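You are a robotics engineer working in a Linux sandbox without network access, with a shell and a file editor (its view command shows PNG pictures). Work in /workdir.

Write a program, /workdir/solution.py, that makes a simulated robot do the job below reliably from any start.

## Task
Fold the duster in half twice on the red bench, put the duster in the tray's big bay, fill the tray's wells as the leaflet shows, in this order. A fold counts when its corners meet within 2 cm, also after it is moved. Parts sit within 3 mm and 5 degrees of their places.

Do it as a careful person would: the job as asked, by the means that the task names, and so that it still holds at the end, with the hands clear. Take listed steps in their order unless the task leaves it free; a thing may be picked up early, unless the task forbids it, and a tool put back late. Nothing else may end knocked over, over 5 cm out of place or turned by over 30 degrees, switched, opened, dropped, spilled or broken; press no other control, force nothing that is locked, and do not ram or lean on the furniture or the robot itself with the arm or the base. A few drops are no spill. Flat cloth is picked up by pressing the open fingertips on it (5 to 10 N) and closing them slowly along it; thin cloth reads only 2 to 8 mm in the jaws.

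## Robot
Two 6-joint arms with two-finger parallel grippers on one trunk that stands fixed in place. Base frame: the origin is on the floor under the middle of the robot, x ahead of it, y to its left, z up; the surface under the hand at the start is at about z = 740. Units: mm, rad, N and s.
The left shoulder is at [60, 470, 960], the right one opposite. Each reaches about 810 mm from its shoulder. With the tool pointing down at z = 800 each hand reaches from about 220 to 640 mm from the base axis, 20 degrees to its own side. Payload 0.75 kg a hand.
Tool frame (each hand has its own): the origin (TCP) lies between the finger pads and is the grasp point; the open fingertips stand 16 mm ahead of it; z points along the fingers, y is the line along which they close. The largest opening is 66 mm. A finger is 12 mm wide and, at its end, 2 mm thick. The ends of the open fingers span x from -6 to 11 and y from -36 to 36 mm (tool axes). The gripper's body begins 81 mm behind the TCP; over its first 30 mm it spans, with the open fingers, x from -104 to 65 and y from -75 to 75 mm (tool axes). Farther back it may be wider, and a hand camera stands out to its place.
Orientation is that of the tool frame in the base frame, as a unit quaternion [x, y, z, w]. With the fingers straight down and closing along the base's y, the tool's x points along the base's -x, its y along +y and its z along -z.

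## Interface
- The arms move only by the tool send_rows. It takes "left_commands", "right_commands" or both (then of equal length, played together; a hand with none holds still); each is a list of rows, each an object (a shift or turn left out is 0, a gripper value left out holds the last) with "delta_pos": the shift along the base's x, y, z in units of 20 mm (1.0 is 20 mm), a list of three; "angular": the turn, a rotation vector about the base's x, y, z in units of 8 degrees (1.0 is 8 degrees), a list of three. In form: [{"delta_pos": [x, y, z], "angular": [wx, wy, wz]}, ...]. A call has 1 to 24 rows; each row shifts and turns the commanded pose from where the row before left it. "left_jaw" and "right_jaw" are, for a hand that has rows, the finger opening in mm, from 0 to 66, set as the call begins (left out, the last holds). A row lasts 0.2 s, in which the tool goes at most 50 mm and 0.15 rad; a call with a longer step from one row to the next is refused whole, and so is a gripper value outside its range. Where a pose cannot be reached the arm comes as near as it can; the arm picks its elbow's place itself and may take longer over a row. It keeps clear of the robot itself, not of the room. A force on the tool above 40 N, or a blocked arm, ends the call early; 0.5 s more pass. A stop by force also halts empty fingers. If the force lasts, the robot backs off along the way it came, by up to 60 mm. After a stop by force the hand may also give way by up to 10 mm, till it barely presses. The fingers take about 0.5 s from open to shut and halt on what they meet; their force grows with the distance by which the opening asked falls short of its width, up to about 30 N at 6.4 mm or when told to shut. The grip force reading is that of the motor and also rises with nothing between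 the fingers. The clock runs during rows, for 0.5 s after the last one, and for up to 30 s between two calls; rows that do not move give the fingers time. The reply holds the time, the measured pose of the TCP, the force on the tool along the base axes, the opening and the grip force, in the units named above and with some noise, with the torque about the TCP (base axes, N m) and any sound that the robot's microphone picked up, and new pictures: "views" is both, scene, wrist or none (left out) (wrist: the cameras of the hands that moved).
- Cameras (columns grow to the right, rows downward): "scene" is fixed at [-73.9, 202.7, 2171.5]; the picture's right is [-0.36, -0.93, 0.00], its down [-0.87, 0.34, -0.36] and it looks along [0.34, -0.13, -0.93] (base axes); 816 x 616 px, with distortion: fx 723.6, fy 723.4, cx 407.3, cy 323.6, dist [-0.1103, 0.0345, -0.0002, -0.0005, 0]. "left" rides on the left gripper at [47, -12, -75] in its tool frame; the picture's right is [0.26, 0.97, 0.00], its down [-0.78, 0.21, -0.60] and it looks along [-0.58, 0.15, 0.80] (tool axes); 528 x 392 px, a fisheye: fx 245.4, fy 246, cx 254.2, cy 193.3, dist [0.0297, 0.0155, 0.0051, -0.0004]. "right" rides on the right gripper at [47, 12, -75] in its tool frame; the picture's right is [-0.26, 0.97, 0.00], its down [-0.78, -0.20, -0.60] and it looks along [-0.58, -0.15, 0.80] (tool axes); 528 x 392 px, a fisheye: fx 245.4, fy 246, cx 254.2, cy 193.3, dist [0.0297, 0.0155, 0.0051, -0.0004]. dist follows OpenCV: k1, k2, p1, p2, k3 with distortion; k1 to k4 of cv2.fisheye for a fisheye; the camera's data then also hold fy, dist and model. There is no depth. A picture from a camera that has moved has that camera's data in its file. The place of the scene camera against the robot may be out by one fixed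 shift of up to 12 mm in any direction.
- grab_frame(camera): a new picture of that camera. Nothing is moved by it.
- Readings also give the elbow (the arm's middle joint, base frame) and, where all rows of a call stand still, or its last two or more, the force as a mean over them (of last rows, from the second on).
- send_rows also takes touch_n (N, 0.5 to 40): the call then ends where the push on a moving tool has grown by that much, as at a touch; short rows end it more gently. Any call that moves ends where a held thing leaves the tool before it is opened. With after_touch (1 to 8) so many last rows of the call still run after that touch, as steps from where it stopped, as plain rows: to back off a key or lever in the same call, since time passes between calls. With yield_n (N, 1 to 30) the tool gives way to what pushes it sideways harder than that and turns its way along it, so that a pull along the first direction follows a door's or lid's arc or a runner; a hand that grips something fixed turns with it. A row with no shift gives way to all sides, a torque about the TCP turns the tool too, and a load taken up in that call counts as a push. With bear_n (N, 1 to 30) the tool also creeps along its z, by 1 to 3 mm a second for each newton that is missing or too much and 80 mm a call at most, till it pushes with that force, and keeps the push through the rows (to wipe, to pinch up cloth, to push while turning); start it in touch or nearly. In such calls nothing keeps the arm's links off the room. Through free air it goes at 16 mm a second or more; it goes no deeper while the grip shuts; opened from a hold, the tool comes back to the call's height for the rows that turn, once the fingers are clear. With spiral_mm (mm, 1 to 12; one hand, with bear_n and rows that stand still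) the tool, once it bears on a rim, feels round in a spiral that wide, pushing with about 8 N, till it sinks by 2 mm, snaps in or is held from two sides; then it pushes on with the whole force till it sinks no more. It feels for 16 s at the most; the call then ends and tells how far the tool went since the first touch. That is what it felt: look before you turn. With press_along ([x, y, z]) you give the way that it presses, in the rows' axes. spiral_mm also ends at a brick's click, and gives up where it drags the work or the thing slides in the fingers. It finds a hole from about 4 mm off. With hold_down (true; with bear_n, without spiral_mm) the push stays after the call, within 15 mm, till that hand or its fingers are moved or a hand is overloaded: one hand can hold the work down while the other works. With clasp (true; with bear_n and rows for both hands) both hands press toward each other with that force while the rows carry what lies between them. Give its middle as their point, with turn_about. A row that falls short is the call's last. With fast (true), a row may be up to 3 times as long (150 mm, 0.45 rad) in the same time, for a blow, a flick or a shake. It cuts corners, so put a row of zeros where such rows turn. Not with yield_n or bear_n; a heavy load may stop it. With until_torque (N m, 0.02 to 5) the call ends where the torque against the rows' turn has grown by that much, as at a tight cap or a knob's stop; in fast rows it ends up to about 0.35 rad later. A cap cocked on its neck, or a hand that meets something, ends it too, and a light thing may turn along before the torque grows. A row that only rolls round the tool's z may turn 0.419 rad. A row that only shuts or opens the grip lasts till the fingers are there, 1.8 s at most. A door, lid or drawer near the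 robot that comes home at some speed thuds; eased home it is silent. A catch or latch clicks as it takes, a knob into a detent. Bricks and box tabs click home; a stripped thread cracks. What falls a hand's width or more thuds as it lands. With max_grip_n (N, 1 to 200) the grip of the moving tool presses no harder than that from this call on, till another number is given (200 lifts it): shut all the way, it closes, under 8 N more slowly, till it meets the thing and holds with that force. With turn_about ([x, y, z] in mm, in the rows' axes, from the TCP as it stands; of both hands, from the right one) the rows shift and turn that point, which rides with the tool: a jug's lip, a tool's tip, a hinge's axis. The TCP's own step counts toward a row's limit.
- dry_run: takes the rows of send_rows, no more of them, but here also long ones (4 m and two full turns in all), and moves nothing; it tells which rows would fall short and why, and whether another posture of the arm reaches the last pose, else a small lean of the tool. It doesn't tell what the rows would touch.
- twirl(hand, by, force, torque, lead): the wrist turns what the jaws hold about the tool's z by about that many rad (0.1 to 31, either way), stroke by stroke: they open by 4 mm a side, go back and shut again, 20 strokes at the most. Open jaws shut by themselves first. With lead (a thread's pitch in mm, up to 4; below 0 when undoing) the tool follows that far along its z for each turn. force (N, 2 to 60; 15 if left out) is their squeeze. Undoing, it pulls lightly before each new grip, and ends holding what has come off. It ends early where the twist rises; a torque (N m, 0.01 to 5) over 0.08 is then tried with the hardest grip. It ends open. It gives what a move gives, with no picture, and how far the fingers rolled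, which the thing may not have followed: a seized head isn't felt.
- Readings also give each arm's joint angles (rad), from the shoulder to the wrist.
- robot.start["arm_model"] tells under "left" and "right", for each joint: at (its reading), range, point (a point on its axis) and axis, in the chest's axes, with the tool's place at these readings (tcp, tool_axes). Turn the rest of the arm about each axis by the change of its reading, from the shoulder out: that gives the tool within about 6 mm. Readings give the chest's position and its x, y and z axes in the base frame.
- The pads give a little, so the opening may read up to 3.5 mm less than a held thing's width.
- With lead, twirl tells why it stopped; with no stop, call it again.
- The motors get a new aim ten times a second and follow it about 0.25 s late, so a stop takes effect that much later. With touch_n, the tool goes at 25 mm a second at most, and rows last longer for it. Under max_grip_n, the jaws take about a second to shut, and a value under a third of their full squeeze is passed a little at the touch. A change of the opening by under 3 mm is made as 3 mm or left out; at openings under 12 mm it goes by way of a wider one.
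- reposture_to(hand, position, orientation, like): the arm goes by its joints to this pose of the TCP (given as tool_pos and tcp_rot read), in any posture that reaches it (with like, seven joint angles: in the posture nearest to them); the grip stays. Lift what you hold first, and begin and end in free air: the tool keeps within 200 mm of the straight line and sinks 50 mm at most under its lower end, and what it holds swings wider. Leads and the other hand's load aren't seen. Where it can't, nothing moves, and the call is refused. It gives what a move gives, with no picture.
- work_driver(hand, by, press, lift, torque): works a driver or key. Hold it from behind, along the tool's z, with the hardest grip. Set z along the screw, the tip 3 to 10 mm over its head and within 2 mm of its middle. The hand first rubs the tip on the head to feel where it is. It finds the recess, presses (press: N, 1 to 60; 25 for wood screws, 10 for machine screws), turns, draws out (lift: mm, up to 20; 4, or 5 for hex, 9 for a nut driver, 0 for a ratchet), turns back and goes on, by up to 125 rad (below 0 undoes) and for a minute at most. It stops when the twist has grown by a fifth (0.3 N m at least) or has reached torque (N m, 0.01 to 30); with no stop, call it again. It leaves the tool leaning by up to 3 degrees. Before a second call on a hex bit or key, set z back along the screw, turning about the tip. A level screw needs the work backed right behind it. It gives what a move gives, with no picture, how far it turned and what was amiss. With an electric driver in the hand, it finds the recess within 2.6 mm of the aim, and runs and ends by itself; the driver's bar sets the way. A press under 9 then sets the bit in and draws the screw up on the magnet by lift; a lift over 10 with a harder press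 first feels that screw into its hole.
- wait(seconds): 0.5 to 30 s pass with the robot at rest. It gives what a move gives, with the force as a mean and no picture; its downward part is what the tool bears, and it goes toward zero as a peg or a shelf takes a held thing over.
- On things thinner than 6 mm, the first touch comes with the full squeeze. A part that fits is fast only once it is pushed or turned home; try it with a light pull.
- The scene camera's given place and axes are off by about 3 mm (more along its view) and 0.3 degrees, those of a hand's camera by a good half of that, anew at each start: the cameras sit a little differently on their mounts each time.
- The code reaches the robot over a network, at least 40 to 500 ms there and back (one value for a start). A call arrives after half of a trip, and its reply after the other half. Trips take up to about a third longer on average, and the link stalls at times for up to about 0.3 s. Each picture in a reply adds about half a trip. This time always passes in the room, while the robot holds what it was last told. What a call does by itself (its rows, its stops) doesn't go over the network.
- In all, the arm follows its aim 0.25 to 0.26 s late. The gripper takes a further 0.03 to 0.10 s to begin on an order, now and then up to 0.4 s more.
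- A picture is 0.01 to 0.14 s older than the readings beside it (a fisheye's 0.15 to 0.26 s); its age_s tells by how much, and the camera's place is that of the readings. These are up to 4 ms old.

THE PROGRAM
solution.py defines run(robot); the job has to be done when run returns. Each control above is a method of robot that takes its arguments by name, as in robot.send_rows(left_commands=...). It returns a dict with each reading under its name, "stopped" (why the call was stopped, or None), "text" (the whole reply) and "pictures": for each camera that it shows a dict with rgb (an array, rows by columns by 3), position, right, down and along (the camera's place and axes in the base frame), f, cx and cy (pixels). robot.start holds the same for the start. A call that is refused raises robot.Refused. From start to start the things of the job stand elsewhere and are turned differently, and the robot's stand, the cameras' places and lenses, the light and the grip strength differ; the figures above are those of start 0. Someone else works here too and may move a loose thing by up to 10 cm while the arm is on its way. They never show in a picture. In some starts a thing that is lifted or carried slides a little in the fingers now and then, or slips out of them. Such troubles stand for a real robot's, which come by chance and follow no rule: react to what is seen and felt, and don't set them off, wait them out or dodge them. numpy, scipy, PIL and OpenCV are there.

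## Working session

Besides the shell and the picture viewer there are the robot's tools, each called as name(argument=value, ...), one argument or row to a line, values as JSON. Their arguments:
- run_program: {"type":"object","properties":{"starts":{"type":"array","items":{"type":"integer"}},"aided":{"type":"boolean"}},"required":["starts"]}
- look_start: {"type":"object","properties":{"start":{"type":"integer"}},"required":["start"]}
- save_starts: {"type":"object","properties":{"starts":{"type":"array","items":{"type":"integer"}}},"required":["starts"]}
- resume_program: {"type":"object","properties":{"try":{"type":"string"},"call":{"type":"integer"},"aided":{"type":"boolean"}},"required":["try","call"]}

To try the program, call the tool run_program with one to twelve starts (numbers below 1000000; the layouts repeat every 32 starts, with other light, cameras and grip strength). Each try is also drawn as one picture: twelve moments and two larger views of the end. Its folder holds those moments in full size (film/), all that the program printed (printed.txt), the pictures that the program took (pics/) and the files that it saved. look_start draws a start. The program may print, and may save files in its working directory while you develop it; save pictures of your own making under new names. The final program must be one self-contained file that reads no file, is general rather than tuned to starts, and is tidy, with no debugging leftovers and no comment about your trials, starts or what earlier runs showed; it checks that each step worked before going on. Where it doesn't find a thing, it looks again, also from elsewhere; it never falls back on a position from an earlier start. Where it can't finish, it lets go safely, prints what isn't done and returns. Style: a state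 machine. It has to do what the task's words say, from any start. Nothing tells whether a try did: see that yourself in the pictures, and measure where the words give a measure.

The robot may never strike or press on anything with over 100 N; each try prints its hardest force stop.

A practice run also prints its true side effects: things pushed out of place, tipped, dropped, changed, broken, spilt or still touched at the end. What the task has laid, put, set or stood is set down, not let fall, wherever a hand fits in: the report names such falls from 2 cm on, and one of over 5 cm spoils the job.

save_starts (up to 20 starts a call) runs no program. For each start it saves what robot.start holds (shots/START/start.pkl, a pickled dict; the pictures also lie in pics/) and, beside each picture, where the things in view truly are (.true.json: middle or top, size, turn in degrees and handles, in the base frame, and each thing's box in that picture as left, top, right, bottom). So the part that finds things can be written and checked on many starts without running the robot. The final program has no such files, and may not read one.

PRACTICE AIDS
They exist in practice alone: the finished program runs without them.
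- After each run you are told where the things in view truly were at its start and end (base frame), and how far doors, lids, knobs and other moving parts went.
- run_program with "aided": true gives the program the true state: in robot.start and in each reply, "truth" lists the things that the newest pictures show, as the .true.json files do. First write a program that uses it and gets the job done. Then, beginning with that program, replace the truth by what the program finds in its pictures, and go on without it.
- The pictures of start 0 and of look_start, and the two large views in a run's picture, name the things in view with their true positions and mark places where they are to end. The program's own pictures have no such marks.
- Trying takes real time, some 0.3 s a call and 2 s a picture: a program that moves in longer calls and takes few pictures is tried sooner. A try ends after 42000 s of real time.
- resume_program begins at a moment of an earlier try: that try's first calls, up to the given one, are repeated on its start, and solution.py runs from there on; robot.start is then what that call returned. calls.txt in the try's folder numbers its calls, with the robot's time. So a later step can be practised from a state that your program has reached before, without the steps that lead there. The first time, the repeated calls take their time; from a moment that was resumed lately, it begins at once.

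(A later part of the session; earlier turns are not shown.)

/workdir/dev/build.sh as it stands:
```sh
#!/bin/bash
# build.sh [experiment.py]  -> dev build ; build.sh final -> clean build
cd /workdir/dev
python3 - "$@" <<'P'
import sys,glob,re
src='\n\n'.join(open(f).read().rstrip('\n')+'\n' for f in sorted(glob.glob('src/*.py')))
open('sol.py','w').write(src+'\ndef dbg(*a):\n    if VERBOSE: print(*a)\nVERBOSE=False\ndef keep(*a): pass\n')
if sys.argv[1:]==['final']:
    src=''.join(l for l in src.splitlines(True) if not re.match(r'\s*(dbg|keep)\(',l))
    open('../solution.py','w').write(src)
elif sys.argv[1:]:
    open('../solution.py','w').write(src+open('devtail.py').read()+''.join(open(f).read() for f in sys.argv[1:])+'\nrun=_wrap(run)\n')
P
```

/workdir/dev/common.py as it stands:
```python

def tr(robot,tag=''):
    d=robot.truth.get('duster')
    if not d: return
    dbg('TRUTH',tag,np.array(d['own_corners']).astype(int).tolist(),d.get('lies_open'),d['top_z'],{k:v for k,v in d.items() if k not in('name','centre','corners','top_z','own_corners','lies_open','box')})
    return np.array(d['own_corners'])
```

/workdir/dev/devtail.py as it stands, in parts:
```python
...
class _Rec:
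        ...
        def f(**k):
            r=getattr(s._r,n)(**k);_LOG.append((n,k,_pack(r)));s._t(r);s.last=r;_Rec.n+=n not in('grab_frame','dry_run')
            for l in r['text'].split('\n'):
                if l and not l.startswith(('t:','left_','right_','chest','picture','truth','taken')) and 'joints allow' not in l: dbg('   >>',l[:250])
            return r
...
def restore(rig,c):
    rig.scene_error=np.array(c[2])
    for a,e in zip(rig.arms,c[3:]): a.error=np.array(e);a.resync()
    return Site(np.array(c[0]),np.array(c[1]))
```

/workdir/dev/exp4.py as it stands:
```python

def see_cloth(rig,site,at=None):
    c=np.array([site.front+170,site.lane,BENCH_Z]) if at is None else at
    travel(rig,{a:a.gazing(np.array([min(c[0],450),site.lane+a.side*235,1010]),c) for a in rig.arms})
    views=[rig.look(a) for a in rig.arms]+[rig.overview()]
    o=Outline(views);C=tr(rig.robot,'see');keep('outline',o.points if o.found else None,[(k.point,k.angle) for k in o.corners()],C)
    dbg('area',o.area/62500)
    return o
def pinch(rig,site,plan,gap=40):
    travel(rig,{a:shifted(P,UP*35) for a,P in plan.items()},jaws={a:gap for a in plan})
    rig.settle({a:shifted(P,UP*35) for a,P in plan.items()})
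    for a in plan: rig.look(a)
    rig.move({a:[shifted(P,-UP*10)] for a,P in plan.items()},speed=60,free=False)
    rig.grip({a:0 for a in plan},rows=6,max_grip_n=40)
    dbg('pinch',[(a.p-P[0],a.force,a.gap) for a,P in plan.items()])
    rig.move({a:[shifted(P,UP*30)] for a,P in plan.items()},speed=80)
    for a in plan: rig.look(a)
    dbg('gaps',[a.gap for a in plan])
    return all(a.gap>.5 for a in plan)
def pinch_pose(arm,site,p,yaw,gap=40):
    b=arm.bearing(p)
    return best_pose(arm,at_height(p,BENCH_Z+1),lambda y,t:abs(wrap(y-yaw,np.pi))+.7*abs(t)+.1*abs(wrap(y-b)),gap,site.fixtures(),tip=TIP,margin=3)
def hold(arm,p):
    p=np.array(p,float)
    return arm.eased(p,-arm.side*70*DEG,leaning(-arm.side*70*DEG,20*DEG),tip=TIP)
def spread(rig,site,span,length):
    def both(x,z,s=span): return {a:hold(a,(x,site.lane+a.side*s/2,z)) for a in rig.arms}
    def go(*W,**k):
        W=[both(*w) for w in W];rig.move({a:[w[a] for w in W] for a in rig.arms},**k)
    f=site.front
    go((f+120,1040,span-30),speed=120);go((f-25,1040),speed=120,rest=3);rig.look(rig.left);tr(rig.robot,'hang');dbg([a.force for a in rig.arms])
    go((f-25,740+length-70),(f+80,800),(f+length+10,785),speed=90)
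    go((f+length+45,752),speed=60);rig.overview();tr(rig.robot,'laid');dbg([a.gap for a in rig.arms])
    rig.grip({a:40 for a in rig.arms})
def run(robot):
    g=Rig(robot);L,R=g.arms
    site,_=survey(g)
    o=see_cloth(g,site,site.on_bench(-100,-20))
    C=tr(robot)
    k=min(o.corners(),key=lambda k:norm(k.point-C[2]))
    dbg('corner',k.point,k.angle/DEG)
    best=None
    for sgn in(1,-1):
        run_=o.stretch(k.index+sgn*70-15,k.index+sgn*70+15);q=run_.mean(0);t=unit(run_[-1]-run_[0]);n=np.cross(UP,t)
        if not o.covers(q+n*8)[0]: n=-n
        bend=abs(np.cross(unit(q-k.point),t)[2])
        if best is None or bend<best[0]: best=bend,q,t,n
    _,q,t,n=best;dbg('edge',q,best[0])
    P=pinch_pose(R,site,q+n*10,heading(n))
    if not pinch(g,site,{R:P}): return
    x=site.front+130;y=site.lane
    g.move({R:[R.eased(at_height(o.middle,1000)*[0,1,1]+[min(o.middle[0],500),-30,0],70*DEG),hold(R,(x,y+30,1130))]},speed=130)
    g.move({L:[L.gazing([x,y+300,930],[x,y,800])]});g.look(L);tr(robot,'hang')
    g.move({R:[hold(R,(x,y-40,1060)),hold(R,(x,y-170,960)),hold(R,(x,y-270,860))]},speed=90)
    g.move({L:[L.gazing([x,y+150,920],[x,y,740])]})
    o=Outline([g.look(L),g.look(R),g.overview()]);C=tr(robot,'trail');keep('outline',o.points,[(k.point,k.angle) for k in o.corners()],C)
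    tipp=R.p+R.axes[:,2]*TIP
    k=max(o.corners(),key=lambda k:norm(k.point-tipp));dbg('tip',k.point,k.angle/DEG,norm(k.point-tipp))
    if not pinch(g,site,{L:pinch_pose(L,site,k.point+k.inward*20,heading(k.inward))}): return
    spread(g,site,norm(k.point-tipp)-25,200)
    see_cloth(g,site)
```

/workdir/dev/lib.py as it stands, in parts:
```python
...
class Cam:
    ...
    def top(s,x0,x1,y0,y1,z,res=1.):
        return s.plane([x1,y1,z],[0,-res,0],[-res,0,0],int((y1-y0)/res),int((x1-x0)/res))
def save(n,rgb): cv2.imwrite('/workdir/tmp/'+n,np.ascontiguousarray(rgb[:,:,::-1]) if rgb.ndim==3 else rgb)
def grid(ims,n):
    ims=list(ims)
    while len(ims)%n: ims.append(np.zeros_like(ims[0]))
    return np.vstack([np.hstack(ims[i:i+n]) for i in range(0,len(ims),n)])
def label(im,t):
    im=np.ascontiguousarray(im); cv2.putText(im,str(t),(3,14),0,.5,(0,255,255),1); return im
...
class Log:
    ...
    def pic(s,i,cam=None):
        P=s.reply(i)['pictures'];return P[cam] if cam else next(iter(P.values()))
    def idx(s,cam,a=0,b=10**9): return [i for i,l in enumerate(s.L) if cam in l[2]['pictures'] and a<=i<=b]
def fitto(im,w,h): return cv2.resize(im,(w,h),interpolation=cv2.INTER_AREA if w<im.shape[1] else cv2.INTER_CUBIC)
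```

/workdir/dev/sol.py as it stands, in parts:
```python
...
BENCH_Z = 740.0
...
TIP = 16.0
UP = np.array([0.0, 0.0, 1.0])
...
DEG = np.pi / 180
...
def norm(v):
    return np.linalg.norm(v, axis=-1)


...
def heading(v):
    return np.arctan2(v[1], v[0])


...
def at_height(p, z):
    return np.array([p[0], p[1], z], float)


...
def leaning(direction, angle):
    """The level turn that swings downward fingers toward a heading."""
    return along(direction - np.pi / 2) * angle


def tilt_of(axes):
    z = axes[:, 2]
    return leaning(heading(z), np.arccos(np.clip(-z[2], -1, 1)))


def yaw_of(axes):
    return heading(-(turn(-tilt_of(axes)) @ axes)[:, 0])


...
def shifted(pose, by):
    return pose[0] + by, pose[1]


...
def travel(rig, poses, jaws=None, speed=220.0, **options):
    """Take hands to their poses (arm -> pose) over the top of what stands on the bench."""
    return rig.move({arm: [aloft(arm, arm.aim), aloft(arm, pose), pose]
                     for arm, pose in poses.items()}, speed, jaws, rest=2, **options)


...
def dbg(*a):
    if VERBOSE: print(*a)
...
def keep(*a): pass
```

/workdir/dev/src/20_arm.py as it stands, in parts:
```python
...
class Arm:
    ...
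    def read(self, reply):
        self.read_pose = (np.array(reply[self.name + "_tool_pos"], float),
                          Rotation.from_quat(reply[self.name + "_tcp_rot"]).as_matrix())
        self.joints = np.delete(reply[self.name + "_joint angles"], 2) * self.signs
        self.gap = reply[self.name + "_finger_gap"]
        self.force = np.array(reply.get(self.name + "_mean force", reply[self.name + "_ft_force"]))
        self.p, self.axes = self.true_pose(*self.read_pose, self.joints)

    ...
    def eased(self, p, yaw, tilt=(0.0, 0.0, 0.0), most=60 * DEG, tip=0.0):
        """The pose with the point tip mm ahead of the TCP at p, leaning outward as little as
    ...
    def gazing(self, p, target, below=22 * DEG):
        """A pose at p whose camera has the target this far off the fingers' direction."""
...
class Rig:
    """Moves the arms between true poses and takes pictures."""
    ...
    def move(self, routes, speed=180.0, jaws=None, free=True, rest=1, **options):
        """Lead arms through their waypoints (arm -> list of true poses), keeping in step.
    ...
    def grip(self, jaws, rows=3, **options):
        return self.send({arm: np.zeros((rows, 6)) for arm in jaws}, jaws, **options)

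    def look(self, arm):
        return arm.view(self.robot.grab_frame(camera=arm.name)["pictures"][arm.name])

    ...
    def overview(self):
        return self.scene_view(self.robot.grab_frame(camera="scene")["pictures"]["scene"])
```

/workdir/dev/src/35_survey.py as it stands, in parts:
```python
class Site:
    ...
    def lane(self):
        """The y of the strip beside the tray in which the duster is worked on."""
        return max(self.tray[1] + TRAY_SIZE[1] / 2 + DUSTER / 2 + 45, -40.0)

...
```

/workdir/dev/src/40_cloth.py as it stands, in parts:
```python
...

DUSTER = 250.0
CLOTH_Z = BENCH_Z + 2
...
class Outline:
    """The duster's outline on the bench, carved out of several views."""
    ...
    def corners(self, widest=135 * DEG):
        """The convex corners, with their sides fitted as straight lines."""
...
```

run_program(
  starts=[1,10,24,28],
  aided=true,
)

```text
start 1: the program ran to its end; ended at 89 s after 59 calls; force stops 0; side effects: care cloth is still touched; picture: runs/009_start1/film.png
truly, at the start (base frame, mm): duster middle [446.0, 19.0, 756.0], its own corners [[381.0, 109.0, 741.0], [427.0, 23.0, 740.0], [535.0, -111.0, 741.0], [404.0, 47.0, 755.0]], 25% lying open; red bench top [590.0, 0.0, 740.0], turned -90.0 degrees; tray's big bay top [531.0, -305.0, 748.0], turned -90.0 degrees; oil bottle middle [349.0, 535.0, 785.0], turned -66.0 degrees; beeswax tin middle [296.0, 302.0, 758.0], turned 84.0 degrees; soap bottle middle [503.0, 524.0, 785.0], turned -138.0 degrees; black filler stick middle [569.0, 447.0, 768.0], turned 129.0 degrees; red filler stick middle [766.0, 416.0, 768.0], turned 10.0 degrees; cream filler stick middle [461.0, 318.0, 768.0], turned -81.0 degrees; cork rubber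 middle [309.0, 435.0, 765.0], turned -19.0 degrees; wooden kit tray middle [468.0, -305.0, 756.0], turned -90.0 degrees
truly, at the end (base frame, mm): duster middle [378.0, -186.0, 790.0], its own corners [[449.0, -60.0, 742.0], [319.0, -158.0, 745.0], [339.0, -333.0, 809.0], [339.0, -198.0, 773.0]], 23% lying open; red bench top [590.0, 0.0, 740.0], turned -90.0 degrees; tray's big bay top [531.0, -305.0, 748.0], turned -90.0 degrees; beeswax tin middle [296.0, 302.0, 758.0], turned 84.0 degrees; soap bottle middle [503.0, 524.0, 785.0], turned -138.0 degrees; black filler stick middle [569.0, 447.0, 768.0], turned 129.0 degrees; red filler stick middle [766.0, 416.0, 768.0], turned 10.0 degrees; cork rubber middle [309.0, 435.0, 765.0], turned -19.0 degrees; wooden kit tray middle [468.0, -305.0, 756.0], turned -90.0 degrees; kit leaflet middle [774.0, -354.0, 873.0], turned -87.0 degrees
ne 1007, in run
    try: main(_Rec(robot))
         ~~~~^^^^^^^^^^^^^
  File "solution.py", line 1080, in run
    if not pinch(g,site,{L:pinch_pose(L,site,k.point+k.inward*20,heading(k.inward))}): return
           ~~~~~^^^^^^^^^^^^^^^^^^^^^^^^^^^^^^^^^^^^^^^^^^^^^^^^^^^^^^^^^^^^^^^^^^^^^
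  File "solution.py", line 1031, in pinch
    travel(rig,{a:shifted(P,UP*35) for a,P in plan.items()},jaws={a:gap for a in plan})
                  ~~~~~~~^^^^^^^^^
  File "solution.py", line 553, in shifted
    return pose[0] + by, pose[1]
           ~~~~^^^
TypeError: 'NoneType' object is not subscriptable

start 10: the program ran to its end; ended at 139 s after 81 calls; force stops 0; side effects: none; picture: runs/009_start10/film.png
truly, at the start (base frame, mm): duster middle [499.0, 65.0, 754.0], its own corners [[416.0, 141.0, 741.0], [467.0, 45.0, 741.0], [614.0, -48.0, 741.0], [439.0, 87.0, 763.0]], 28% lying open; red bench top [590.0, 0.0, 740.0], turned -90.0 degrees; tray's big bay top [531.0, -305.0, 748.0], turned -90.0 degrees; oil bottle middle [689.0, 176.0, 785.0], turned 150.0 degrees; beeswax tin middle [459.0, 516.0, 758.0], turned 24.0 degrees; soap bottle middle [603.0, 443.0, 785.0], turned 72.0 degrees; black filler stick middle [543.0, 288.0, 768.0], turned -166.0 degrees; red filler stick middle [363.0, 277.0, 768.0], turned 127.0 degrees; cream filler stick middle [579.0, 365.0, 768.0], turned 99.0 degrees; cork rubber middle [664.0, 379.0, 765.0], turned -111.0 degrees; wooden kit tray middle [468.0, -305.0, 756.0], turned -90.0 degrees
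truly, at the end (base frame, mm): duster middle [417.0, -32.0, 746.0], its own corners [[478.0, 157.0, 757.0], [254.0, -16.0, 741.0], [439.0, -167.0, 769.0], [318.0, -54.0, 743.0]], 51% lying open; red bench top [590.0, 0.0, 740.0], turned -90.0 degrees; tray's big bay top [531.0, -309.0, 748.0], turned -91.0 degrees; oil bottle middle [689.0, 176.0, 785.0], turned 150.0 degrees; beeswax tin middle [459.0, 516.0, 758.0], turned 24.0 degrees; soap bottle middle [603.0, 443.0, 785.0], turned 72.0 degrees; black filler stick middle [543.0, 288.0, 768.0], turned -166.0 degrees; red filler stick middle [363.0, 277.0, 768.0], turned 127.0 degrees; cream filler stick middle [579.0, 365.0, 768.0], turned 99.0 degrees; cork rubber middle [664.0, 379.0, 765.0], turned -111.0 degrees; wooden kit tray middle [468.0, -308.0, 756.0], turned -91.0 degrees; kit leaflet middle [810.0, -367.0, 873.0], turned -90.0 degrees

start 24: the program ran to its end; ended at 143 s after 81 calls; force stops 0; side effects: none; picture: runs/009_start24/film.png
truly, at the start (base frame, mm): duster middle [451.0, 9.0, 758.0], its own corners [[377.0, 108.0, 741.0], [442.0, 40.0, 741.0], [514.0, -133.0, 741.0], [383.0, 34.0, 747.0]], 27% lying open; red bench top [590.0, 0.0, 740.0], turned -90.0 degrees; tray's big bay top [531.0, -305.0, 748.0], turned -90.0 degrees; oil bottle middle [587.0, 505.0, 785.0], turned 15.0 degrees; beeswax tin middle [322.0, 267.0, 758.0], turned 168.0 degrees; soap bottle middle [384.0, 448.0, 785.0], turned -89.0 degrees; black filler stick middle [712.0, 379.0, 768.0], turned 149.0 degrees; red filler stick middle [492.0, 252.0, 768.0], turned 163.0 degrees; cream filler stick middle [612.0, 178.0, 768.0], turned 69.0 degrees; cork rubber middle [630.0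, 272.0, 765.0], turned 65.0 degrees; wooden kit tray middle [468.0, -305.0, 756.0], turned -90.0 degrees
truly, at the end (base frame, mm): duster middle [414.0, -26.0, 746.0], its own corners [[484.0, 135.0, 755.0], [254.0, -1.0, 744.0], [444.0, -183.0, 794.0], [315.0, -48.0, 742.0]], 54% lying open; red bench top [590.0, 0.0, 740.0], turned -90.0 degrees; tray's big bay top [532.0, -312.0, 748.0], turned -91.0 degrees; oil bottle middle [587.0, 505.0, 785.0], turned 15.0 degrees; beeswax tin middle [322.0, 267.0, 758.0], turned 168.0 degrees; soap bottle middle [384.0, 448.0, 785.0], turned -89.0 degrees; black filler stick middle [712.0, 379.0, 768.0], turned 149.0 degrees; red filler stick middle [492.0, 252.0, 768.0], turned 163.0 degrees; cream filler stick middle [612.0, 178.0, 768.0], turned 69.0 degrees; cork rubber middle [630.0, 272.0, 765.0], turned 65.0 degrees; wooden kit tray middle [469.0, -310.0, 756.0], turned -91.0 degrees; kit leaflet middle [787.0, -382.0, 873.0], turned -84.0 degrees

start 28: the program ran to its end; ended at 133 s after 79 calls; force stops 0; side effects: none; picture: runs/009_start28/film.png
truly, at the start (base frame, mm): duster middle [436.0, 12.0, 755.0], its own corners [[400.0, 124.0, 741.0], [429.0, 31.0, 740.0], [490.0, -133.0, 741.0], [380.0, 40.0, 741.0]], 28% lying open; red bench top [590.0, 0.0, 740.0], turned -90.0 degrees; tray's big bay top [531.0, -305.0, 748.0], turned -90.0 degrees; oil bottle middle [762.0, 392.0, 785.0], turned -27.0 degrees; beeswax tin middle [504.0, 380.0, 758.0], turned -121.0 degrees; soap bottle middle [630.0, 336.0, 785.0], turned 57.0 degrees; black filler stick middle [281.0, 151.0, 768.0], turned 2.0 degrees; red filler stick middle [286.0, 332.0, 768.0], turned -118.0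 degrees; cream filler stick middle [365.0, 340.0, 768.0], turned -96.0 degrees; cork rubber middle [457.0, 258.0, 765.0], turned -172.0 degrees; wooden kit tray middle [468.0, -305.0, 756.0], turned -90.0 degrees
truly, at the end (base frame, mm): duster middle [412.0, -45.0, 747.0], its own corners [[481.0, 154.0, 754.0], [260.0, -32.0, 743.0], [442.0, -167.0, 770.0], [304.0, -93.0, 742.0]], 45% lying open; red bench top [590.0, 0.0, 740.0], turned -90.0 degrees; tray's big bay top [531.0, -306.0, 748.0], turned -90.0 degrees; oil bottle middle [762.0, 392.0, 785.0], turned -27.0 degrees; beeswax tin middle [504.0, 380.0, 758.0], turned -121.0 degrees; soap bottle middle [630.0, 336.0, 785.0], turned 57.0 degrees; black filler stick middle [281.0, 151.0, 768.0], turned 2.0 degrees; red filler stick middle [286.0, 332.0, 768.0], turned -118.0 degrees; cream filler stick middle [365.0, 340.0, 768.0], turned -96.0 degrees; cork rubber middle [457.0, 258.0, 765.0], turned -172.0 degrees; wooden kit tray middle [468.0, -306.0, 756.0], turned -90.0 degrees; kit leaflet middle [810.0, -203.0, 873.0], turned -89.0 degrees
```

```bash
cd /workdir/dev && cut -c1-230 ../runs/009_start24/log.txt | tail -n +3; grep -h '>>\|by joints' ../runs/009_*/log.txt | cut -c1-200; cat > v1.py <<'E'
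# v1.py run start first last [cam] : picture sheet
import sys
from lib import *
l=Log(sys.argv[1],sys.argv[2]);a,b=int(sys.argv[3]),int(sys.argv[4])
cams=sys.argv[5].split(',') if len(sys.argv)>5 else ['left','right','scene']
ims=[]
for i in range(a,min(b+1,len(l.L))):
    for c in l.L[i][2]['pictures']:
        if c in cams:
            p=l.pic(i,c)
            im=Cam(p).top(180,680,-430,243,742,1.2) if c=='scene' else p['rgb'][::-1,::-1]
            ims.append((im,f'{i}{c[0]}'))
n=len(ims);cols=3 if n<=6 else 4 if n<=12 else 5 if n<=25 else 6
w=1560//cols;h=w*392//528
save('a.png',grid([label(fitto(i,w,h),t) for i,t in ims],cols))
E
python3 v1.py 9 24 39 200
```

```text
[38|14] fine [582.2   9.8   0. ] [ 462.6 -296.     0. ] [ 2.5  3.2  2.3  1.7  1.8  1.4  1.4  2.1  1.8  1.7  1.6  2.   2.2  3.2  1.1  2.7  1.4 17.4  1.8  2.1  3.6  1.7  2.6  3.7] [  7.9  -6.7 -11.4   0.2  -0.    0.2] [-1.   0.7 -0.
[43|16] TRUTH see [[377, 108, 741], [442, 40, 741], [514, -133, 741], [383, 34, 747]] 0.27 787.00 {}
[43|16] area 0.42
[43|16] TRUTH  [[377, 108, 741], [442, 40, 741], [514, -133, 741], [383, 34, 747]] 0.27 787.00 {}
[43|16] corner [ 532.2 -123.8  742. ] 78.40
[43|16] edge [ 462.2 -116.2  742. ] 0.21
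[49|21] pinch [(array([2.1, 0.4, 0.5]), array([-4.9, -4.4, 11. ]), 2.6)]
[51|22] gaps [2.2]
[54|24] TRUTH hang [[339, 55, 765], [385, 3, 853], [378, -25, 1082], [435, 45, 930]] 0.11 1137.00 {}
[60|27] TRUTH trail [[332, -6, 741], [369, -119, 741], [370, -329, 823], [393, -174, 741]] 0.31 880.00 {}
[60|27] tip [332.6  22.1 742. ] 69.18 329.42
[67|33] pinch [(array([ 1.7, -3.1, -1.9]), array([-1.5,  4.3,  8. ]), 2.8)]
[69|34] gaps [2.8]
[72|36] TRUTH hang [[218, 132, 1045], [214, 4, 805], [186, -196, 985], [223, -47, 870]] 0.19 1061.00 {}
[72|36] [array([ 2.8, -4.8,  2.2]), array([2.2, 4.3, 1.7])]
[76|39] TRUTH laid [[488, 132, 755], [254, 0, 745], [449, -179, 792], [315, -49, 742]] 0.50 792.00 {}
[76|39] [2.8, 2.2]
[81|41] TRUTH see [[484, 135, 755], [254, -1, 744], [444, -183, 794], [315, -48, 742]] 0.54 794.00 {}
[81|41] area 0.83
[35|13] by joints left [275.1 532.6 896.8] [582.1 279.9 900. ]
[35|13] by joints left [280.  542.2 900.5] [580. 280. 900.]
```

View /workdir/tmp/a.png

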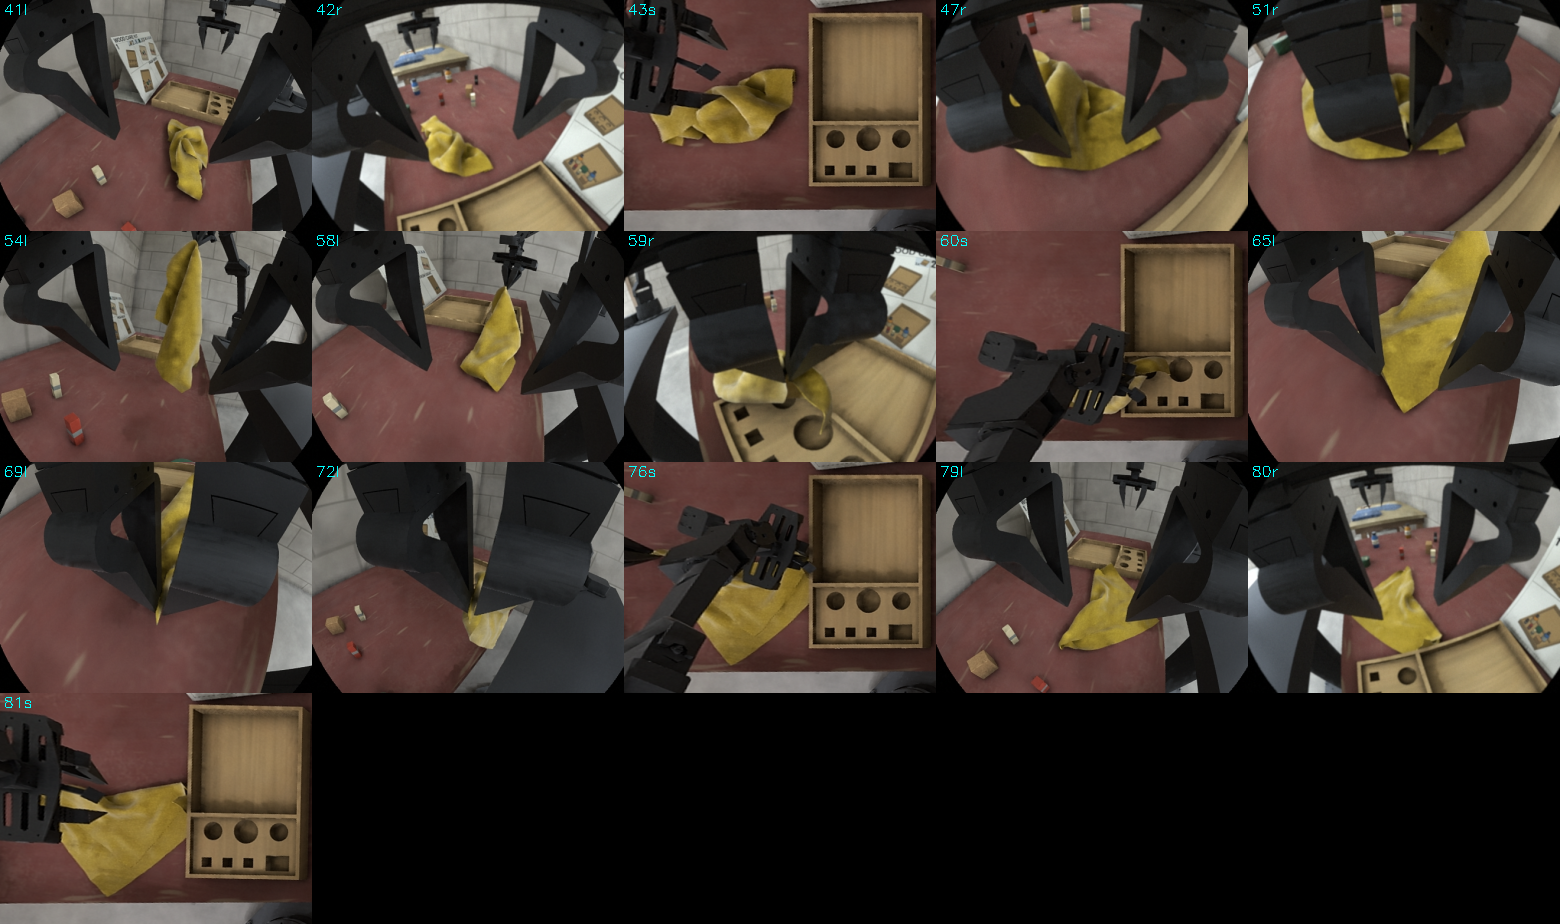

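```bash
cd /workdir/dev && grep -h 'tip\|trail' ../runs/009_*/log.txt | cut -c1-150; python3 - <<'E'
s=open('exp4.py').read()
a=s.index('def see_cloth');b=s.index('def pinch(')
s=s[:a]+'''def see_cloth(rig,site,at=None):
    c=np.array([site.front+190,site.lane,BENCH_Z]) if at is None else at
    travel(rig,{a:a.gazing(np.array([min(c[0],450),site.lane+a.side*200,1090]),c,below=14*DEG) for a in rig.arms},jaws={a:66 for a in rig.arms})
    views=[rig.look(a) for a in rig.arms]
    travel(rig,{a:a.rest for a in rig.arms})
    views+=[rig.overview()]
    o=Outline(views);C=tr(rig.robot,'see');keep('outline',o.points if o.found else None,[(k.point,k.angle) for k in o.corners()],C)
    dbg('area',o.area/90000,[(k.point[:2],round(k.angle/DEG)) for k in o.corners()])
    return o
'''+s[b:]
s=s.replace("def spread(rig,site,span,length):","def spread(rig,site,span,length,low):")
s=s.replace("go((f+120,1040,span-30),speed=120);go((f-25,1040)","go((f+120,790+length,span-30),speed=120);go((f-25,790+length)")
s=s.replace("(f+length+10,785),speed=90)","(f+length+10,790),speed=90)").replace("go((f+length+45,752),speed=60)","go((f+length+50,low),speed=60)")
s=s.replace("    rig.grip({a:40 for a in rig.arms})\n","")
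s=s.replace("k=max(o.corners(),key=lambda k:norm(k.point-tipp))","k=max(o.corners(),key=lambda k:k.point[1])")
s=s.replace("hold(R,(x,y+30,1130))","hold(R,(x,y+40,1160))").replace("hold(R,(x,y-40,1060)),hold(R,(x,y-170,960)),hold(R,(x,y-270,860))","hold(R,(x,y-30,1090)),hold(R,(x,y-160,990)),hold(R,(x,y-260,890))")
a=s.index("    spread(g,site,norm")
s=s[:a]+'''    spread(g,site,norm(k.point-tipp)-15,245,790)
    g.grip({R:66})
    c=np.array([site.front+100,y,740])
    travel(g,{R:R.gazing(c+[0,-130,220],c,below=14*DEG)})
    o=Outline([g.look(R),g.overview()]);C=tr(robot,'half');keep('outline',o.points,[(k.point,k.angle) for k in o.corners()],C)
    k=min(o.corners(),key=lambda k:k.point[0]);dbg('tip',k.point,k.angle/DEG)
    if not pinch(g,site,{R:pinch_pose(R,site,k.point+k.inward*20,heading(k.inward))}): return
    spread(g,site,262,285,756)
    g.grip({a:25 for a in g.arms})
    g.move({a:[shifted(a.aim,UP*50)] for a in g.arms})
    see_cloth(g,site)
'''
open('exp4.py','w').write(s)
E
sed -i 's/^DUSTER = 250.0/DUSTER = 300.0/' src/40_cloth.py; sed -i 's/DUSTER \/ 2 + 45, -40.0/DUSTER \/ 2 + 35, -40.0/' src/35_survey.py
./build.sh common.py exp4.py
```

```text
[59|26] TRUTH trail [[449, -60, 742], [319, -158, 745], [339, -333, 809], [339, -198, 773]] 0.23 881.00 {}
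[59|26] tip [ 424.5 -560.4  742. ] 54.57 310.36
[61|28] TRUTH trail [[312, -14, 741], [355, -125, 741], [375, -316, 786], [385, -187, 741]] 0.30 871.00 {}
[61|28] tip [312.3   7.8 742. ] 70.68 325.25
[60|27] TRUTH trail [[332, -6, 741], [369, -119, 741], [370, -329, 823], [393, -174, 741]] 0.31 880.00 {}
[60|27] tip [332.6  22.1 742. ] 69.18 329.42
[60|27] TRUTH trail [[426, -16, 741], [361, -128, 746], [373, -333, 794], [343, -198, 765]] 0.30 877.00 {}
[60|27] tip [427.1 -18.7 742. ] 84.43 306.23
```

run_program(
  starts=[1,10,24,26],
  aided=true,
)

```text
start 1: the program ran to its end; ended at 171 s after 103 calls; force stops 0; side effects: none; picture: runs/010_start1/film.png
truly, at the start (base frame, mm): duster middle [446.0, 19.0, 756.0], its own corners [[381.0, 109.0, 741.0], [427.0, 23.0, 740.0], [535.0, -111.0, 741.0], [404.0, 47.0, 755.0]], 25% lying open; red bench top [590.0, 0.0, 740.0], turned -90.0 degrees; tray's big bay top [531.0, -305.0, 748.0], turned -90.0 degrees; oil bottle middle [349.0, 535.0, 785.0], turned -66.0 degrees; beeswax tin middle [296.0, 302.0, 758.0], turned 84.0 degrees; soap bottle middle [503.0, 524.0, 785.0], turned -138.0 degrees; black filler stick middle [569.0, 447.0, 768.0], turned 129.0 degrees; red filler stick middle [766.0, 416.0, 768.0], turned 10.0 degrees; cream filler stick middle [461.0, 318.0, 768.0], turned -81.0 degrees; cork rubber middle [309.0, 435.0, 765.0], turned -19.0 degrees; wooden kit tray middle [468.0, -305.0, 756.0], turned -90.0 degrees
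truly, at the end (base frame, mm): duster middle [447.0, -16.0, 743.0], its own corners [[598.0, 129.0, 750.0], [589.0, -158.0, 757.0], [294.0, -149.0, 741.0], [311.0, 135.0, 741.0]], 84% lying open; red bench top [590.0, 0.0, 740.0], turned -90.0 degrees; tray's big bay top [531.0, -305.0, 748.0], turned -90.0 degrees; oil bottle middle [349.0, 535.0, 785.0], turned -66.0 degrees; beeswax tin middle [296.0, 302.0, 758.0], turned 84.0 degrees; soap bottle middle [503.0, 524.0, 785.0], turned -138.0 degrees; black filler stick middle [569.0, 447.0, 768.0], turned 129.0 degrees; red filler stick middle [766.0, 416.0, 768.0], turned 10.0 degrees; cream filler stick middle [461.0, 318.0, 768.0], turned -81.0 degrees; cork rubber middle [309.0, 435.0, 765.0], turned -19.0 degrees; wooden kit tray middle [468.0, -305.0, 756.0], turned -90.0 degrees

start 10: the program ran to its end; ended at 193 s after 103 calls; force stops 0; side effects: none; picture: runs/010_start10/film.png
truly, at the start (base frame, mm): duster middle [499.0, 65.0, 754.0], its own corners [[416.0, 141.0, 741.0], [467.0, 45.0, 741.0], [614.0, -48.0, 741.0], [439.0, 87.0, 763.0]], 28% lying open; red bench top [590.0, 0.0, 740.0], turned -90.0 degrees; tray's big bay top [531.0, -305.0, 748.0], turned -90.0 degrees; oil bottle middle [689.0, 176.0, 785.0], turned 150.0 degrees; beeswax tin middle [459.0, 516.0, 758.0], turned 24.0 degrees; soap bottle middle [603.0, 443.0, 785.0], turned 72.0 degrees; black filler stick middle [543.0, 288.0, 768.0], turned -166.0 degrees; red filler stick middle [363.0, 277.0, 768.0], turned 127.0 degrees; cream filler stick middle [579.0, 365.0, 768.0], turned 99.0 degrees; cork rubber middle [664.0, 379.0, 765.0], turned -111.0 degrees; wooden kit tray middle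 [468.0, -305.0, 756.0], turned -90.0 degrees
truly, at the end (base frame, mm): duster middle [495.0, 18.0, 745.0], its own corners [[575.0, 78.0, 760.0], [407.0, 117.0, 749.0], [310.0, -73.0, 745.0], [551.0, -151.0, 751.0]], 61% lying open; red bench top [590.0, 0.0, 740.0], turned -90.0 degrees; tray's big bay top [531.0, -305.0, 748.0], turned -90.0 degrees; oil bottle middle [689.0, 176.0, 785.0], turned 150.0 degrees; beeswax tin middle [459.0, 516.0, 758.0], turned 24.0 degrees; soap bottle middle [603.0, 443.0, 785.0], turned 72.0 degrees; black filler stick middle [543.0, 288.0, 768.0], turned -166.0 degrees; red filler stick middle [363.0, 277.0, 768.0], turned 127.0 degrees; cream filler stick middle [579.0, 365.0, 768.0], turned 99.0 degrees; cork rubber middle [664.0, 379.0, 765.0], turned -111.0 degrees; wooden kit tray middle [468.0, -305.0, 756.0], turned -90.0 degrees

start 24: the program ran to its end; ended at 112 s after 62 calls; force stops 0; side effects: care cloth is still touched; picture: runs/010_start24/film.png
truly, at the start (base frame, mm): duster middle [451.0, 9.0, 758.0], its own corners [[377.0, 108.0, 741.0], [442.0, 40.0, 741.0], [514.0, -133.0, 741.0], [383.0, 34.0, 747.0]], 27% lying open; red bench top [590.0, 0.0, 740.0], turned -90.0 degrees; tray's big bay top [531.0, -305.0, 748.0], turned -90.0 degrees; oil bottle middle [587.0, 505.0, 785.0], turned 15.0 degrees; beeswax tin middle [322.0, 267.0, 758.0], turned 168.0 degrees; soap bottle middle [384.0, 448.0, 785.0], turned -89.0 degrees; black filler stick middle [712.0, 379.0, 768.0], turned 149.0 degrees; red filler stick middle [492.0, 252.0, 768.0], turned 163.0 degrees; cream filler stick middle [612.0, 178.0, 768.0], turned 69.0 degrees; cork rubber middle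 [630.0, 272.0, 765.0], turned 65.0 degrees; wooden kit tray middle [468.0, -305.0, 756.0], turned -90.0 degrees
truly, at the end (base frame, mm): duster middle [356.0, -150.0, 787.0], its own corners [[310.0, -45.0, 742.0], [416.0, -97.0, 741.0], [351.0, -270.0, 818.0], [332.0, -181.0, 741.0]], 22% lying open; red bench top [590.0, 0.0, 740.0], turned -90.0 degrees; tray's big bay top [531.0, -305.0, 748.0], turned -90.0 degrees; oil bottle middle [587.0, 505.0, 785.0], turned 15.0 degrees; beeswax tin middle [322.0, 267.0, 758.0], turned 168.0 degrees; soap bottle middle [384.0, 448.0, 785.0], turned -89.0 degrees; black filler stick middle [712.0, 379.0, 768.0], turned 149.0 degrees; red filler stick middle [492.0, 252.0, 768.0], turned 163.0 degrees; cream filler stick middle [612.0, 178.0, 768.0], turned 69.0 degrees; cork rubber middle [630.0, 272.0, 765.0], turned 65.0 degrees; wooden kit tray middle [468.0, -305.0, 756.0], turned -90.0 degrees; kit leaflet middle [787.0, -382.0, 873.0], turned -84.0 degrees
ne 1007, in run
    try: main(_Rec(robot))
         ~~~~^^^^^^^^^^^^^
  File "solution.py", line 1081, in run
    if not pinch(g,site,{L:pinch_pose(L,site,k.point+k.inward*20,heading(k.inward))}): return
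           ~~~~~^^^^^^^^^^^^^^^^^^^^^^^^^^^^^^^^^^^^^^^^^^^^^^^^^^^^^^^^^^^^^^^^^^^^^
  File "solution.py", line 1033, in pinch
    travel(rig,{a:shifted(P,UP*35) for a,P in plan.items()},jaws={a:gap for a in plan})
                  ~~~~~~~^^^^^^^^^
  File "solution.py", line 553, in shifted
    return pose[0] + by, pose[1]
           ~~~~^^^
TypeError: 'NoneType' object is not subscriptable

start 26: the program ran to its end; ended at 193 s after 101 calls; force stops 0; side effects: none; picture: runs/010_start26/film.png
truly, at the start (base frame, mm): duster middle [457.0, 16.0, 755.0], its own corners [[454.0, 121.0, 741.0], [462.0, 9.0, 741.0], [518.0, -122.0, 744.0], [423.0, 57.0, 741.0]], 24% lying open; red bench top [590.0, 0.0, 740.0], turned -90.0 degrees; tray's big bay top [531.0, -305.0, 748.0], turned -90.0 degrees; oil bottle middle [310.0, 277.0, 785.0], turned -172.0 degrees; beeswax tin middle [637.0, 425.0, 758.0], turned -25.0 degrees; soap bottle middle [734.0, 329.0, 785.0], turned 58.0 degrees; red filler stick middle [385.0, 264.0, 768.0], turned -122.0 degrees; cream filler stick middle [552.0, 263.0, 768.0], turned -63.0 degrees; cork rubber middle [392.0, 422.0, 765.0], turned -34.0 degrees; wooden kit tray middle [468.0, -305.0, 756.0], turned -90.0 degrees
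truly, at the end (base frame, mm): duster middle [455.0, -10.0, 743.0], its own corners [[592.0, 132.0, 771.0], [550.0, -152.0, 760.0], [294.0, -154.0, 741.0], [334.0, 29.0, 741.0]], 72% lying open; red bench top [590.0, 0.0, 740.0], turned -90.0 degrees; tray's big bay top [531.0, -305.0, 748.0], turned -90.0 degrees; oil bottle middle [310.0, 277.0, 785.0], turned -172.0 degrees; beeswax tin middle [637.0, 425.0, 758.0], turned -25.0 degrees; soap bottle middle [734.0, 329.0, 785.0], turned 58.0 degrees; black filler stick middle [449.0, 508.0, 768.0], turned 47.0 degrees; red filler stick middle [385.0, 264.0, 768.0], turned -122.0 degrees; cream filler stick middle [552.0, 263.0, 768.0], turned -63.0 degrees; cork rubber middle [392.0, 422.0, 765.0], turned -34.0 degrees; wooden kit tray middle [468.0, -305.0, 756.0], turned -90.0 degrees
```

```bash
cd /workdir/dev; for s in 1 10 24 26; do echo == $s; grep -h '>>\|tip\|TRUTH [lst]\|half\|area\|gaps\|Error' ../runs/010_start$s/log.txt | cut -c1-250|tail -n +3; done; cat > v2.py <<'E'
# v2.py run [starts]: outlines of all starts
import sys
from lib import *
ims=[];n=0
for d in sorted(glob.glob(f'/workdir/runs/{int(sys.argv[1]):03d}_*')):
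    st=d.split('start')[1]
    if sys.argv[2:] and st not in sys.argv[2:]: continue
    l=Log(sys.argv[1],st);row=[]
    for s in l.S:
        if s[2]!='outline': continue
        i=l.idx('scene',0,s[0])[-1]
        im=Cam(l.pic(i,'scene')).top(200,720,-290,270,742,2.).copy();f=lambda p:(int((270-p[1])/2),int((720-p[0])/2))
        if s[3] is not None: cv2.polylines(im,[np.array([f(p) for p in s[3]])],1,(0,255,255))
        for p,a in s[4]: cv2.circle(im,f(p),3,(0,0,255),-1)
        if s[5] is not None:
            for j,p in enumerate(s[5]): cv2.circle(im,f(p),2,(255,0,0),-1);cv2.putText(im,str(j),f(p),0,.4,(255,255,255))
        row.append(label(im,f'{st}:{s[0]}'))
    ims.append(row)
n=min(6,max(map(len,ims)))
save('a.png',np.vstack([grid(r,n) for r in ims if r]))
E
python3 v2.py 10
```

```text
== 1
[53|24] gaps [2.4]
[62|29] TRUTH trail [[443, -53, 742], [334, -142, 740], [338, -284, 803], [349, -232, 765]] 0.23 910.00 {}
[62|29] tip [439.2 -46.2 742. ] 83.03 272.01
[71|36] gaps [1.7]
[78|41] TRUTH laid [[532, 139, 796], [313, -35, 743], [456, -150, 746], [370, -91, 741]] 0.41 810.00 {}
[82|43] TRUTH half [[532, 139, 796], [313, -35, 743], [452, -157, 747], [368, -91, 741]] 0.42 796.00 {}
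[82|43] tip [307.5 -30.7 742. ] 97.99
[89|48] gaps [1.7]
[96|53] TRUTH laid [[573, 140, 763], [567, -156, 757], [294, -149, 741], [311, 135, 741]] 0.77 767.00 {}
[103|57] TRUTH see [[598, 129, 750], [589, -158, 757], [294, -149, 741], [311, 135, 741]] 0.84 759.00 {}
[103|57] area 0.94 [(array([ 288.3, -157.7]), 93), (array([ 582.8, -150.3]), 86), (array([583.8, 136.4]), 58), (array([303.7, 141. ]), 103)]
== 10
[53|24] gaps [2.2]
[62|29] TRUTH trail [[333, -64, 741], [383, -113, 741], [372, -285, 811], [363, -206, 769]] 0.28 896.00 {}
[62|29] tip [300.3  -7.  742. ] 109.72 303.97
[71|36] gaps [2.0]
[78|41] TRUTH laid [[506, 103, 769], [381, 69, 741], [511, -188, 760], [352, -70, 741]] 0.45 806.00 {}
[82|43] TRUTH half [[506, 104, 769], [381, 69, 741], [505, -186, 770], [354, -71, 741]] 0.47 806.00 {}
[82|43] tip [352.6 -68.7 742. ] 102.84
[89|48] gaps [2.2]
[96|53] TRUTH laid [[575, 77, 757], [406, 118, 748], [310, -74, 746], [573, -157, 757]] 0.61 773.00 {}
[103|57] TRUTH see [[575, 78, 760], [407, 117, 749], [310, -73, 745], [551, -151, 751]] 0.61 768.00 {}
[103|57] area 0.69 [(array([312.2, -71.8]), 88), (array([ 576. , -150.6]), 82), (array([584.3, 148.9]), 85), (array([397.7, 143.2]), 100)]
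== 24
[53|24] gaps [2.2]
[62|29] TRUTH trail [[310, -45, 742], [416, -97, 741], [351, -270, 818], [332, -181, 741]] 0.22 902.00 {}
[62|29] tip [ 324.  -246.6  742. ] 151.58 154.05
TypeError: 'NoneType' object is not subscriptable
== 26
[51|22] gaps [1.9]
[60|27] TRUTH trail [[414, 26, 742], [365, -144, 741], [336, -323, 860], [362, -183, 752]] 0.27 902.00 {}
[60|27] tip [419.3  23.8 742. ] 43.29 332.04
[69|34] gaps [1.7]
[76|39] TRUTH laid [[529, 173, 798], [314, -9, 742], [512, -233, 774], [369, -58, 742]] 0.52 814.00 {}
[80|41] TRUTH half [[529, 173, 798], [314, -9, 742], [520, -181, 801], [369, -57, 742]] 0.52 814.00 {}
[80|41] tip [316.9 -10.7 742. ] 102.97
[87|46] gaps [1.9]
[94|51] TRUTH laid [[570, 141, 767], [571, -153, 762], [294, -154, 741], [334, 29, 741]] 0.71 781.00 {}
[101|55] TRUTH see [[592, 132, 771], [550, -152, 760], [294, -154, 741], [334, 29, 741]] 0.72 771.00 {}
[101|55] area 0.80 [(array([ 295.9, -155.2]), 92), (array([ 579.6, -151.8]), 98), (array([611. , 120.8]), 50), (array([318.5,  83.4]), 107)]
```

View /workdir/tmp/a.png

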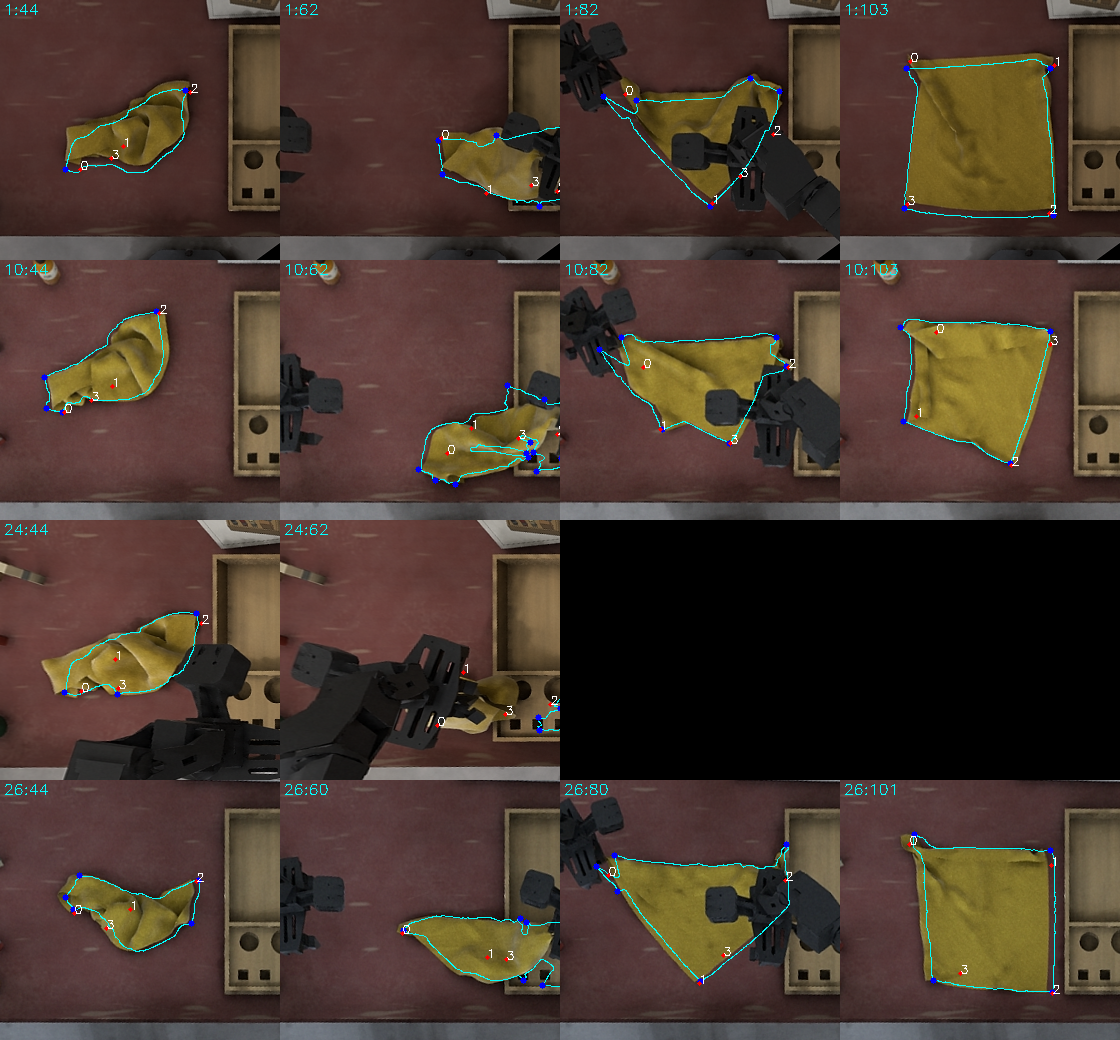

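```bash
cd /workdir/dev && tail -3 ../runs/010_start1/calls.txt | cut -c1-200; cat > mkcal.py <<'E'
import sys
from lib import *
l=Log(sys.argv[1],sys.argv[2])
c=[s for s in l.S if s[2]=='calib'][-1][3:]
open('cal.py','w').write('\nCALIB='+repr([np.round(x,4).tolist() for x in c])+'\n')
E
python3 mkcal.py 10 1
python3 - <<'E'
s=open('exp4.py').read()
open('cl.py','w').write(s[:s.index('def hold(')])
E
cat > exp5.py <<'E'

def hold(arm,p,yaw,lean=0):
    p=np.array(p,float)
    return arm.eased(p,yaw,leaning(-arm.side*90*DEG,lean),tip=TIP)
def run(robot):
    g=Rig(robot);L,R=g.arms
    site=restore(g,CALIB)
    o=see_cloth(g,site)
    near=sorted(sorted(o.corners(),key=lambda k:k.point[0])[:2],key=lambda k:-k.point[1])
    pts={a:k.point+k.inward*20 for a,k in zip(g.arms,near)}
    plan={a:pinch_pose(a,site,pts[a],heading(k.inward)) for a,k in zip(g.arms,near)}
    dbg([(yaw_of(P[1])/DEG,tilt_of(P[1])/DEG) for P in plan.values()])
    pinch(g,site,plan)
    span=norm(pts[L]-pts[R])
    def go(*W,**k):
        g.move({a:[hold(a,(w[0],-10+a.side*span/2,w[1]),-a.side*45*DEG) for w in W] for a in g.arms},**k)
    f=site.front
    go((f+150,950),(f+150,1070),speed=120);go((f-25,1070),speed=100,rest=3);g.overview();tr(robot,'hang')
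    go((f-25,950),speed=90);tr(robot,'low')
    go((f+80,810),(f+300,790),(f+345,790),speed=90);g.overview();C=tr(robot,'laid')
    B=sorted(sorted(C,key=lambda c:c[0])[:2],key=lambda c:-c[1])
    T={a:b+np.array([9,-a.side*9,0]) for a,b in zip(g.arms,B)}
    def go2(*W,**k):
        g.move({a:[hold(a,at_height(T[a]+[w[0],0,0],740+w[1]),-a.side*45*DEG) for w in W] for a in g.arms},**k)
    go2((230,90),(150,110),(70,85),(15,45),speed=90)
    for a in g.arms: g.look(a)
    tr(robot,'over')
    go2((0,8),speed=50);tr(robot,'down')
    for a in g.arms: g.look(a)
    g.grip({a:30 for a in g.arms})
    g.move({a:[shifted(a.aim,UP*50)] for a in g.arms})
    for a in g.arms: g.look(a)
    see_cloth(g,site)
E
./build.sh common.py cal.py cl.py exp5.py
```

```text
101 166.6 s grab_frame
102 170.7 s send_rows
103 170.8 s grab_frame
```

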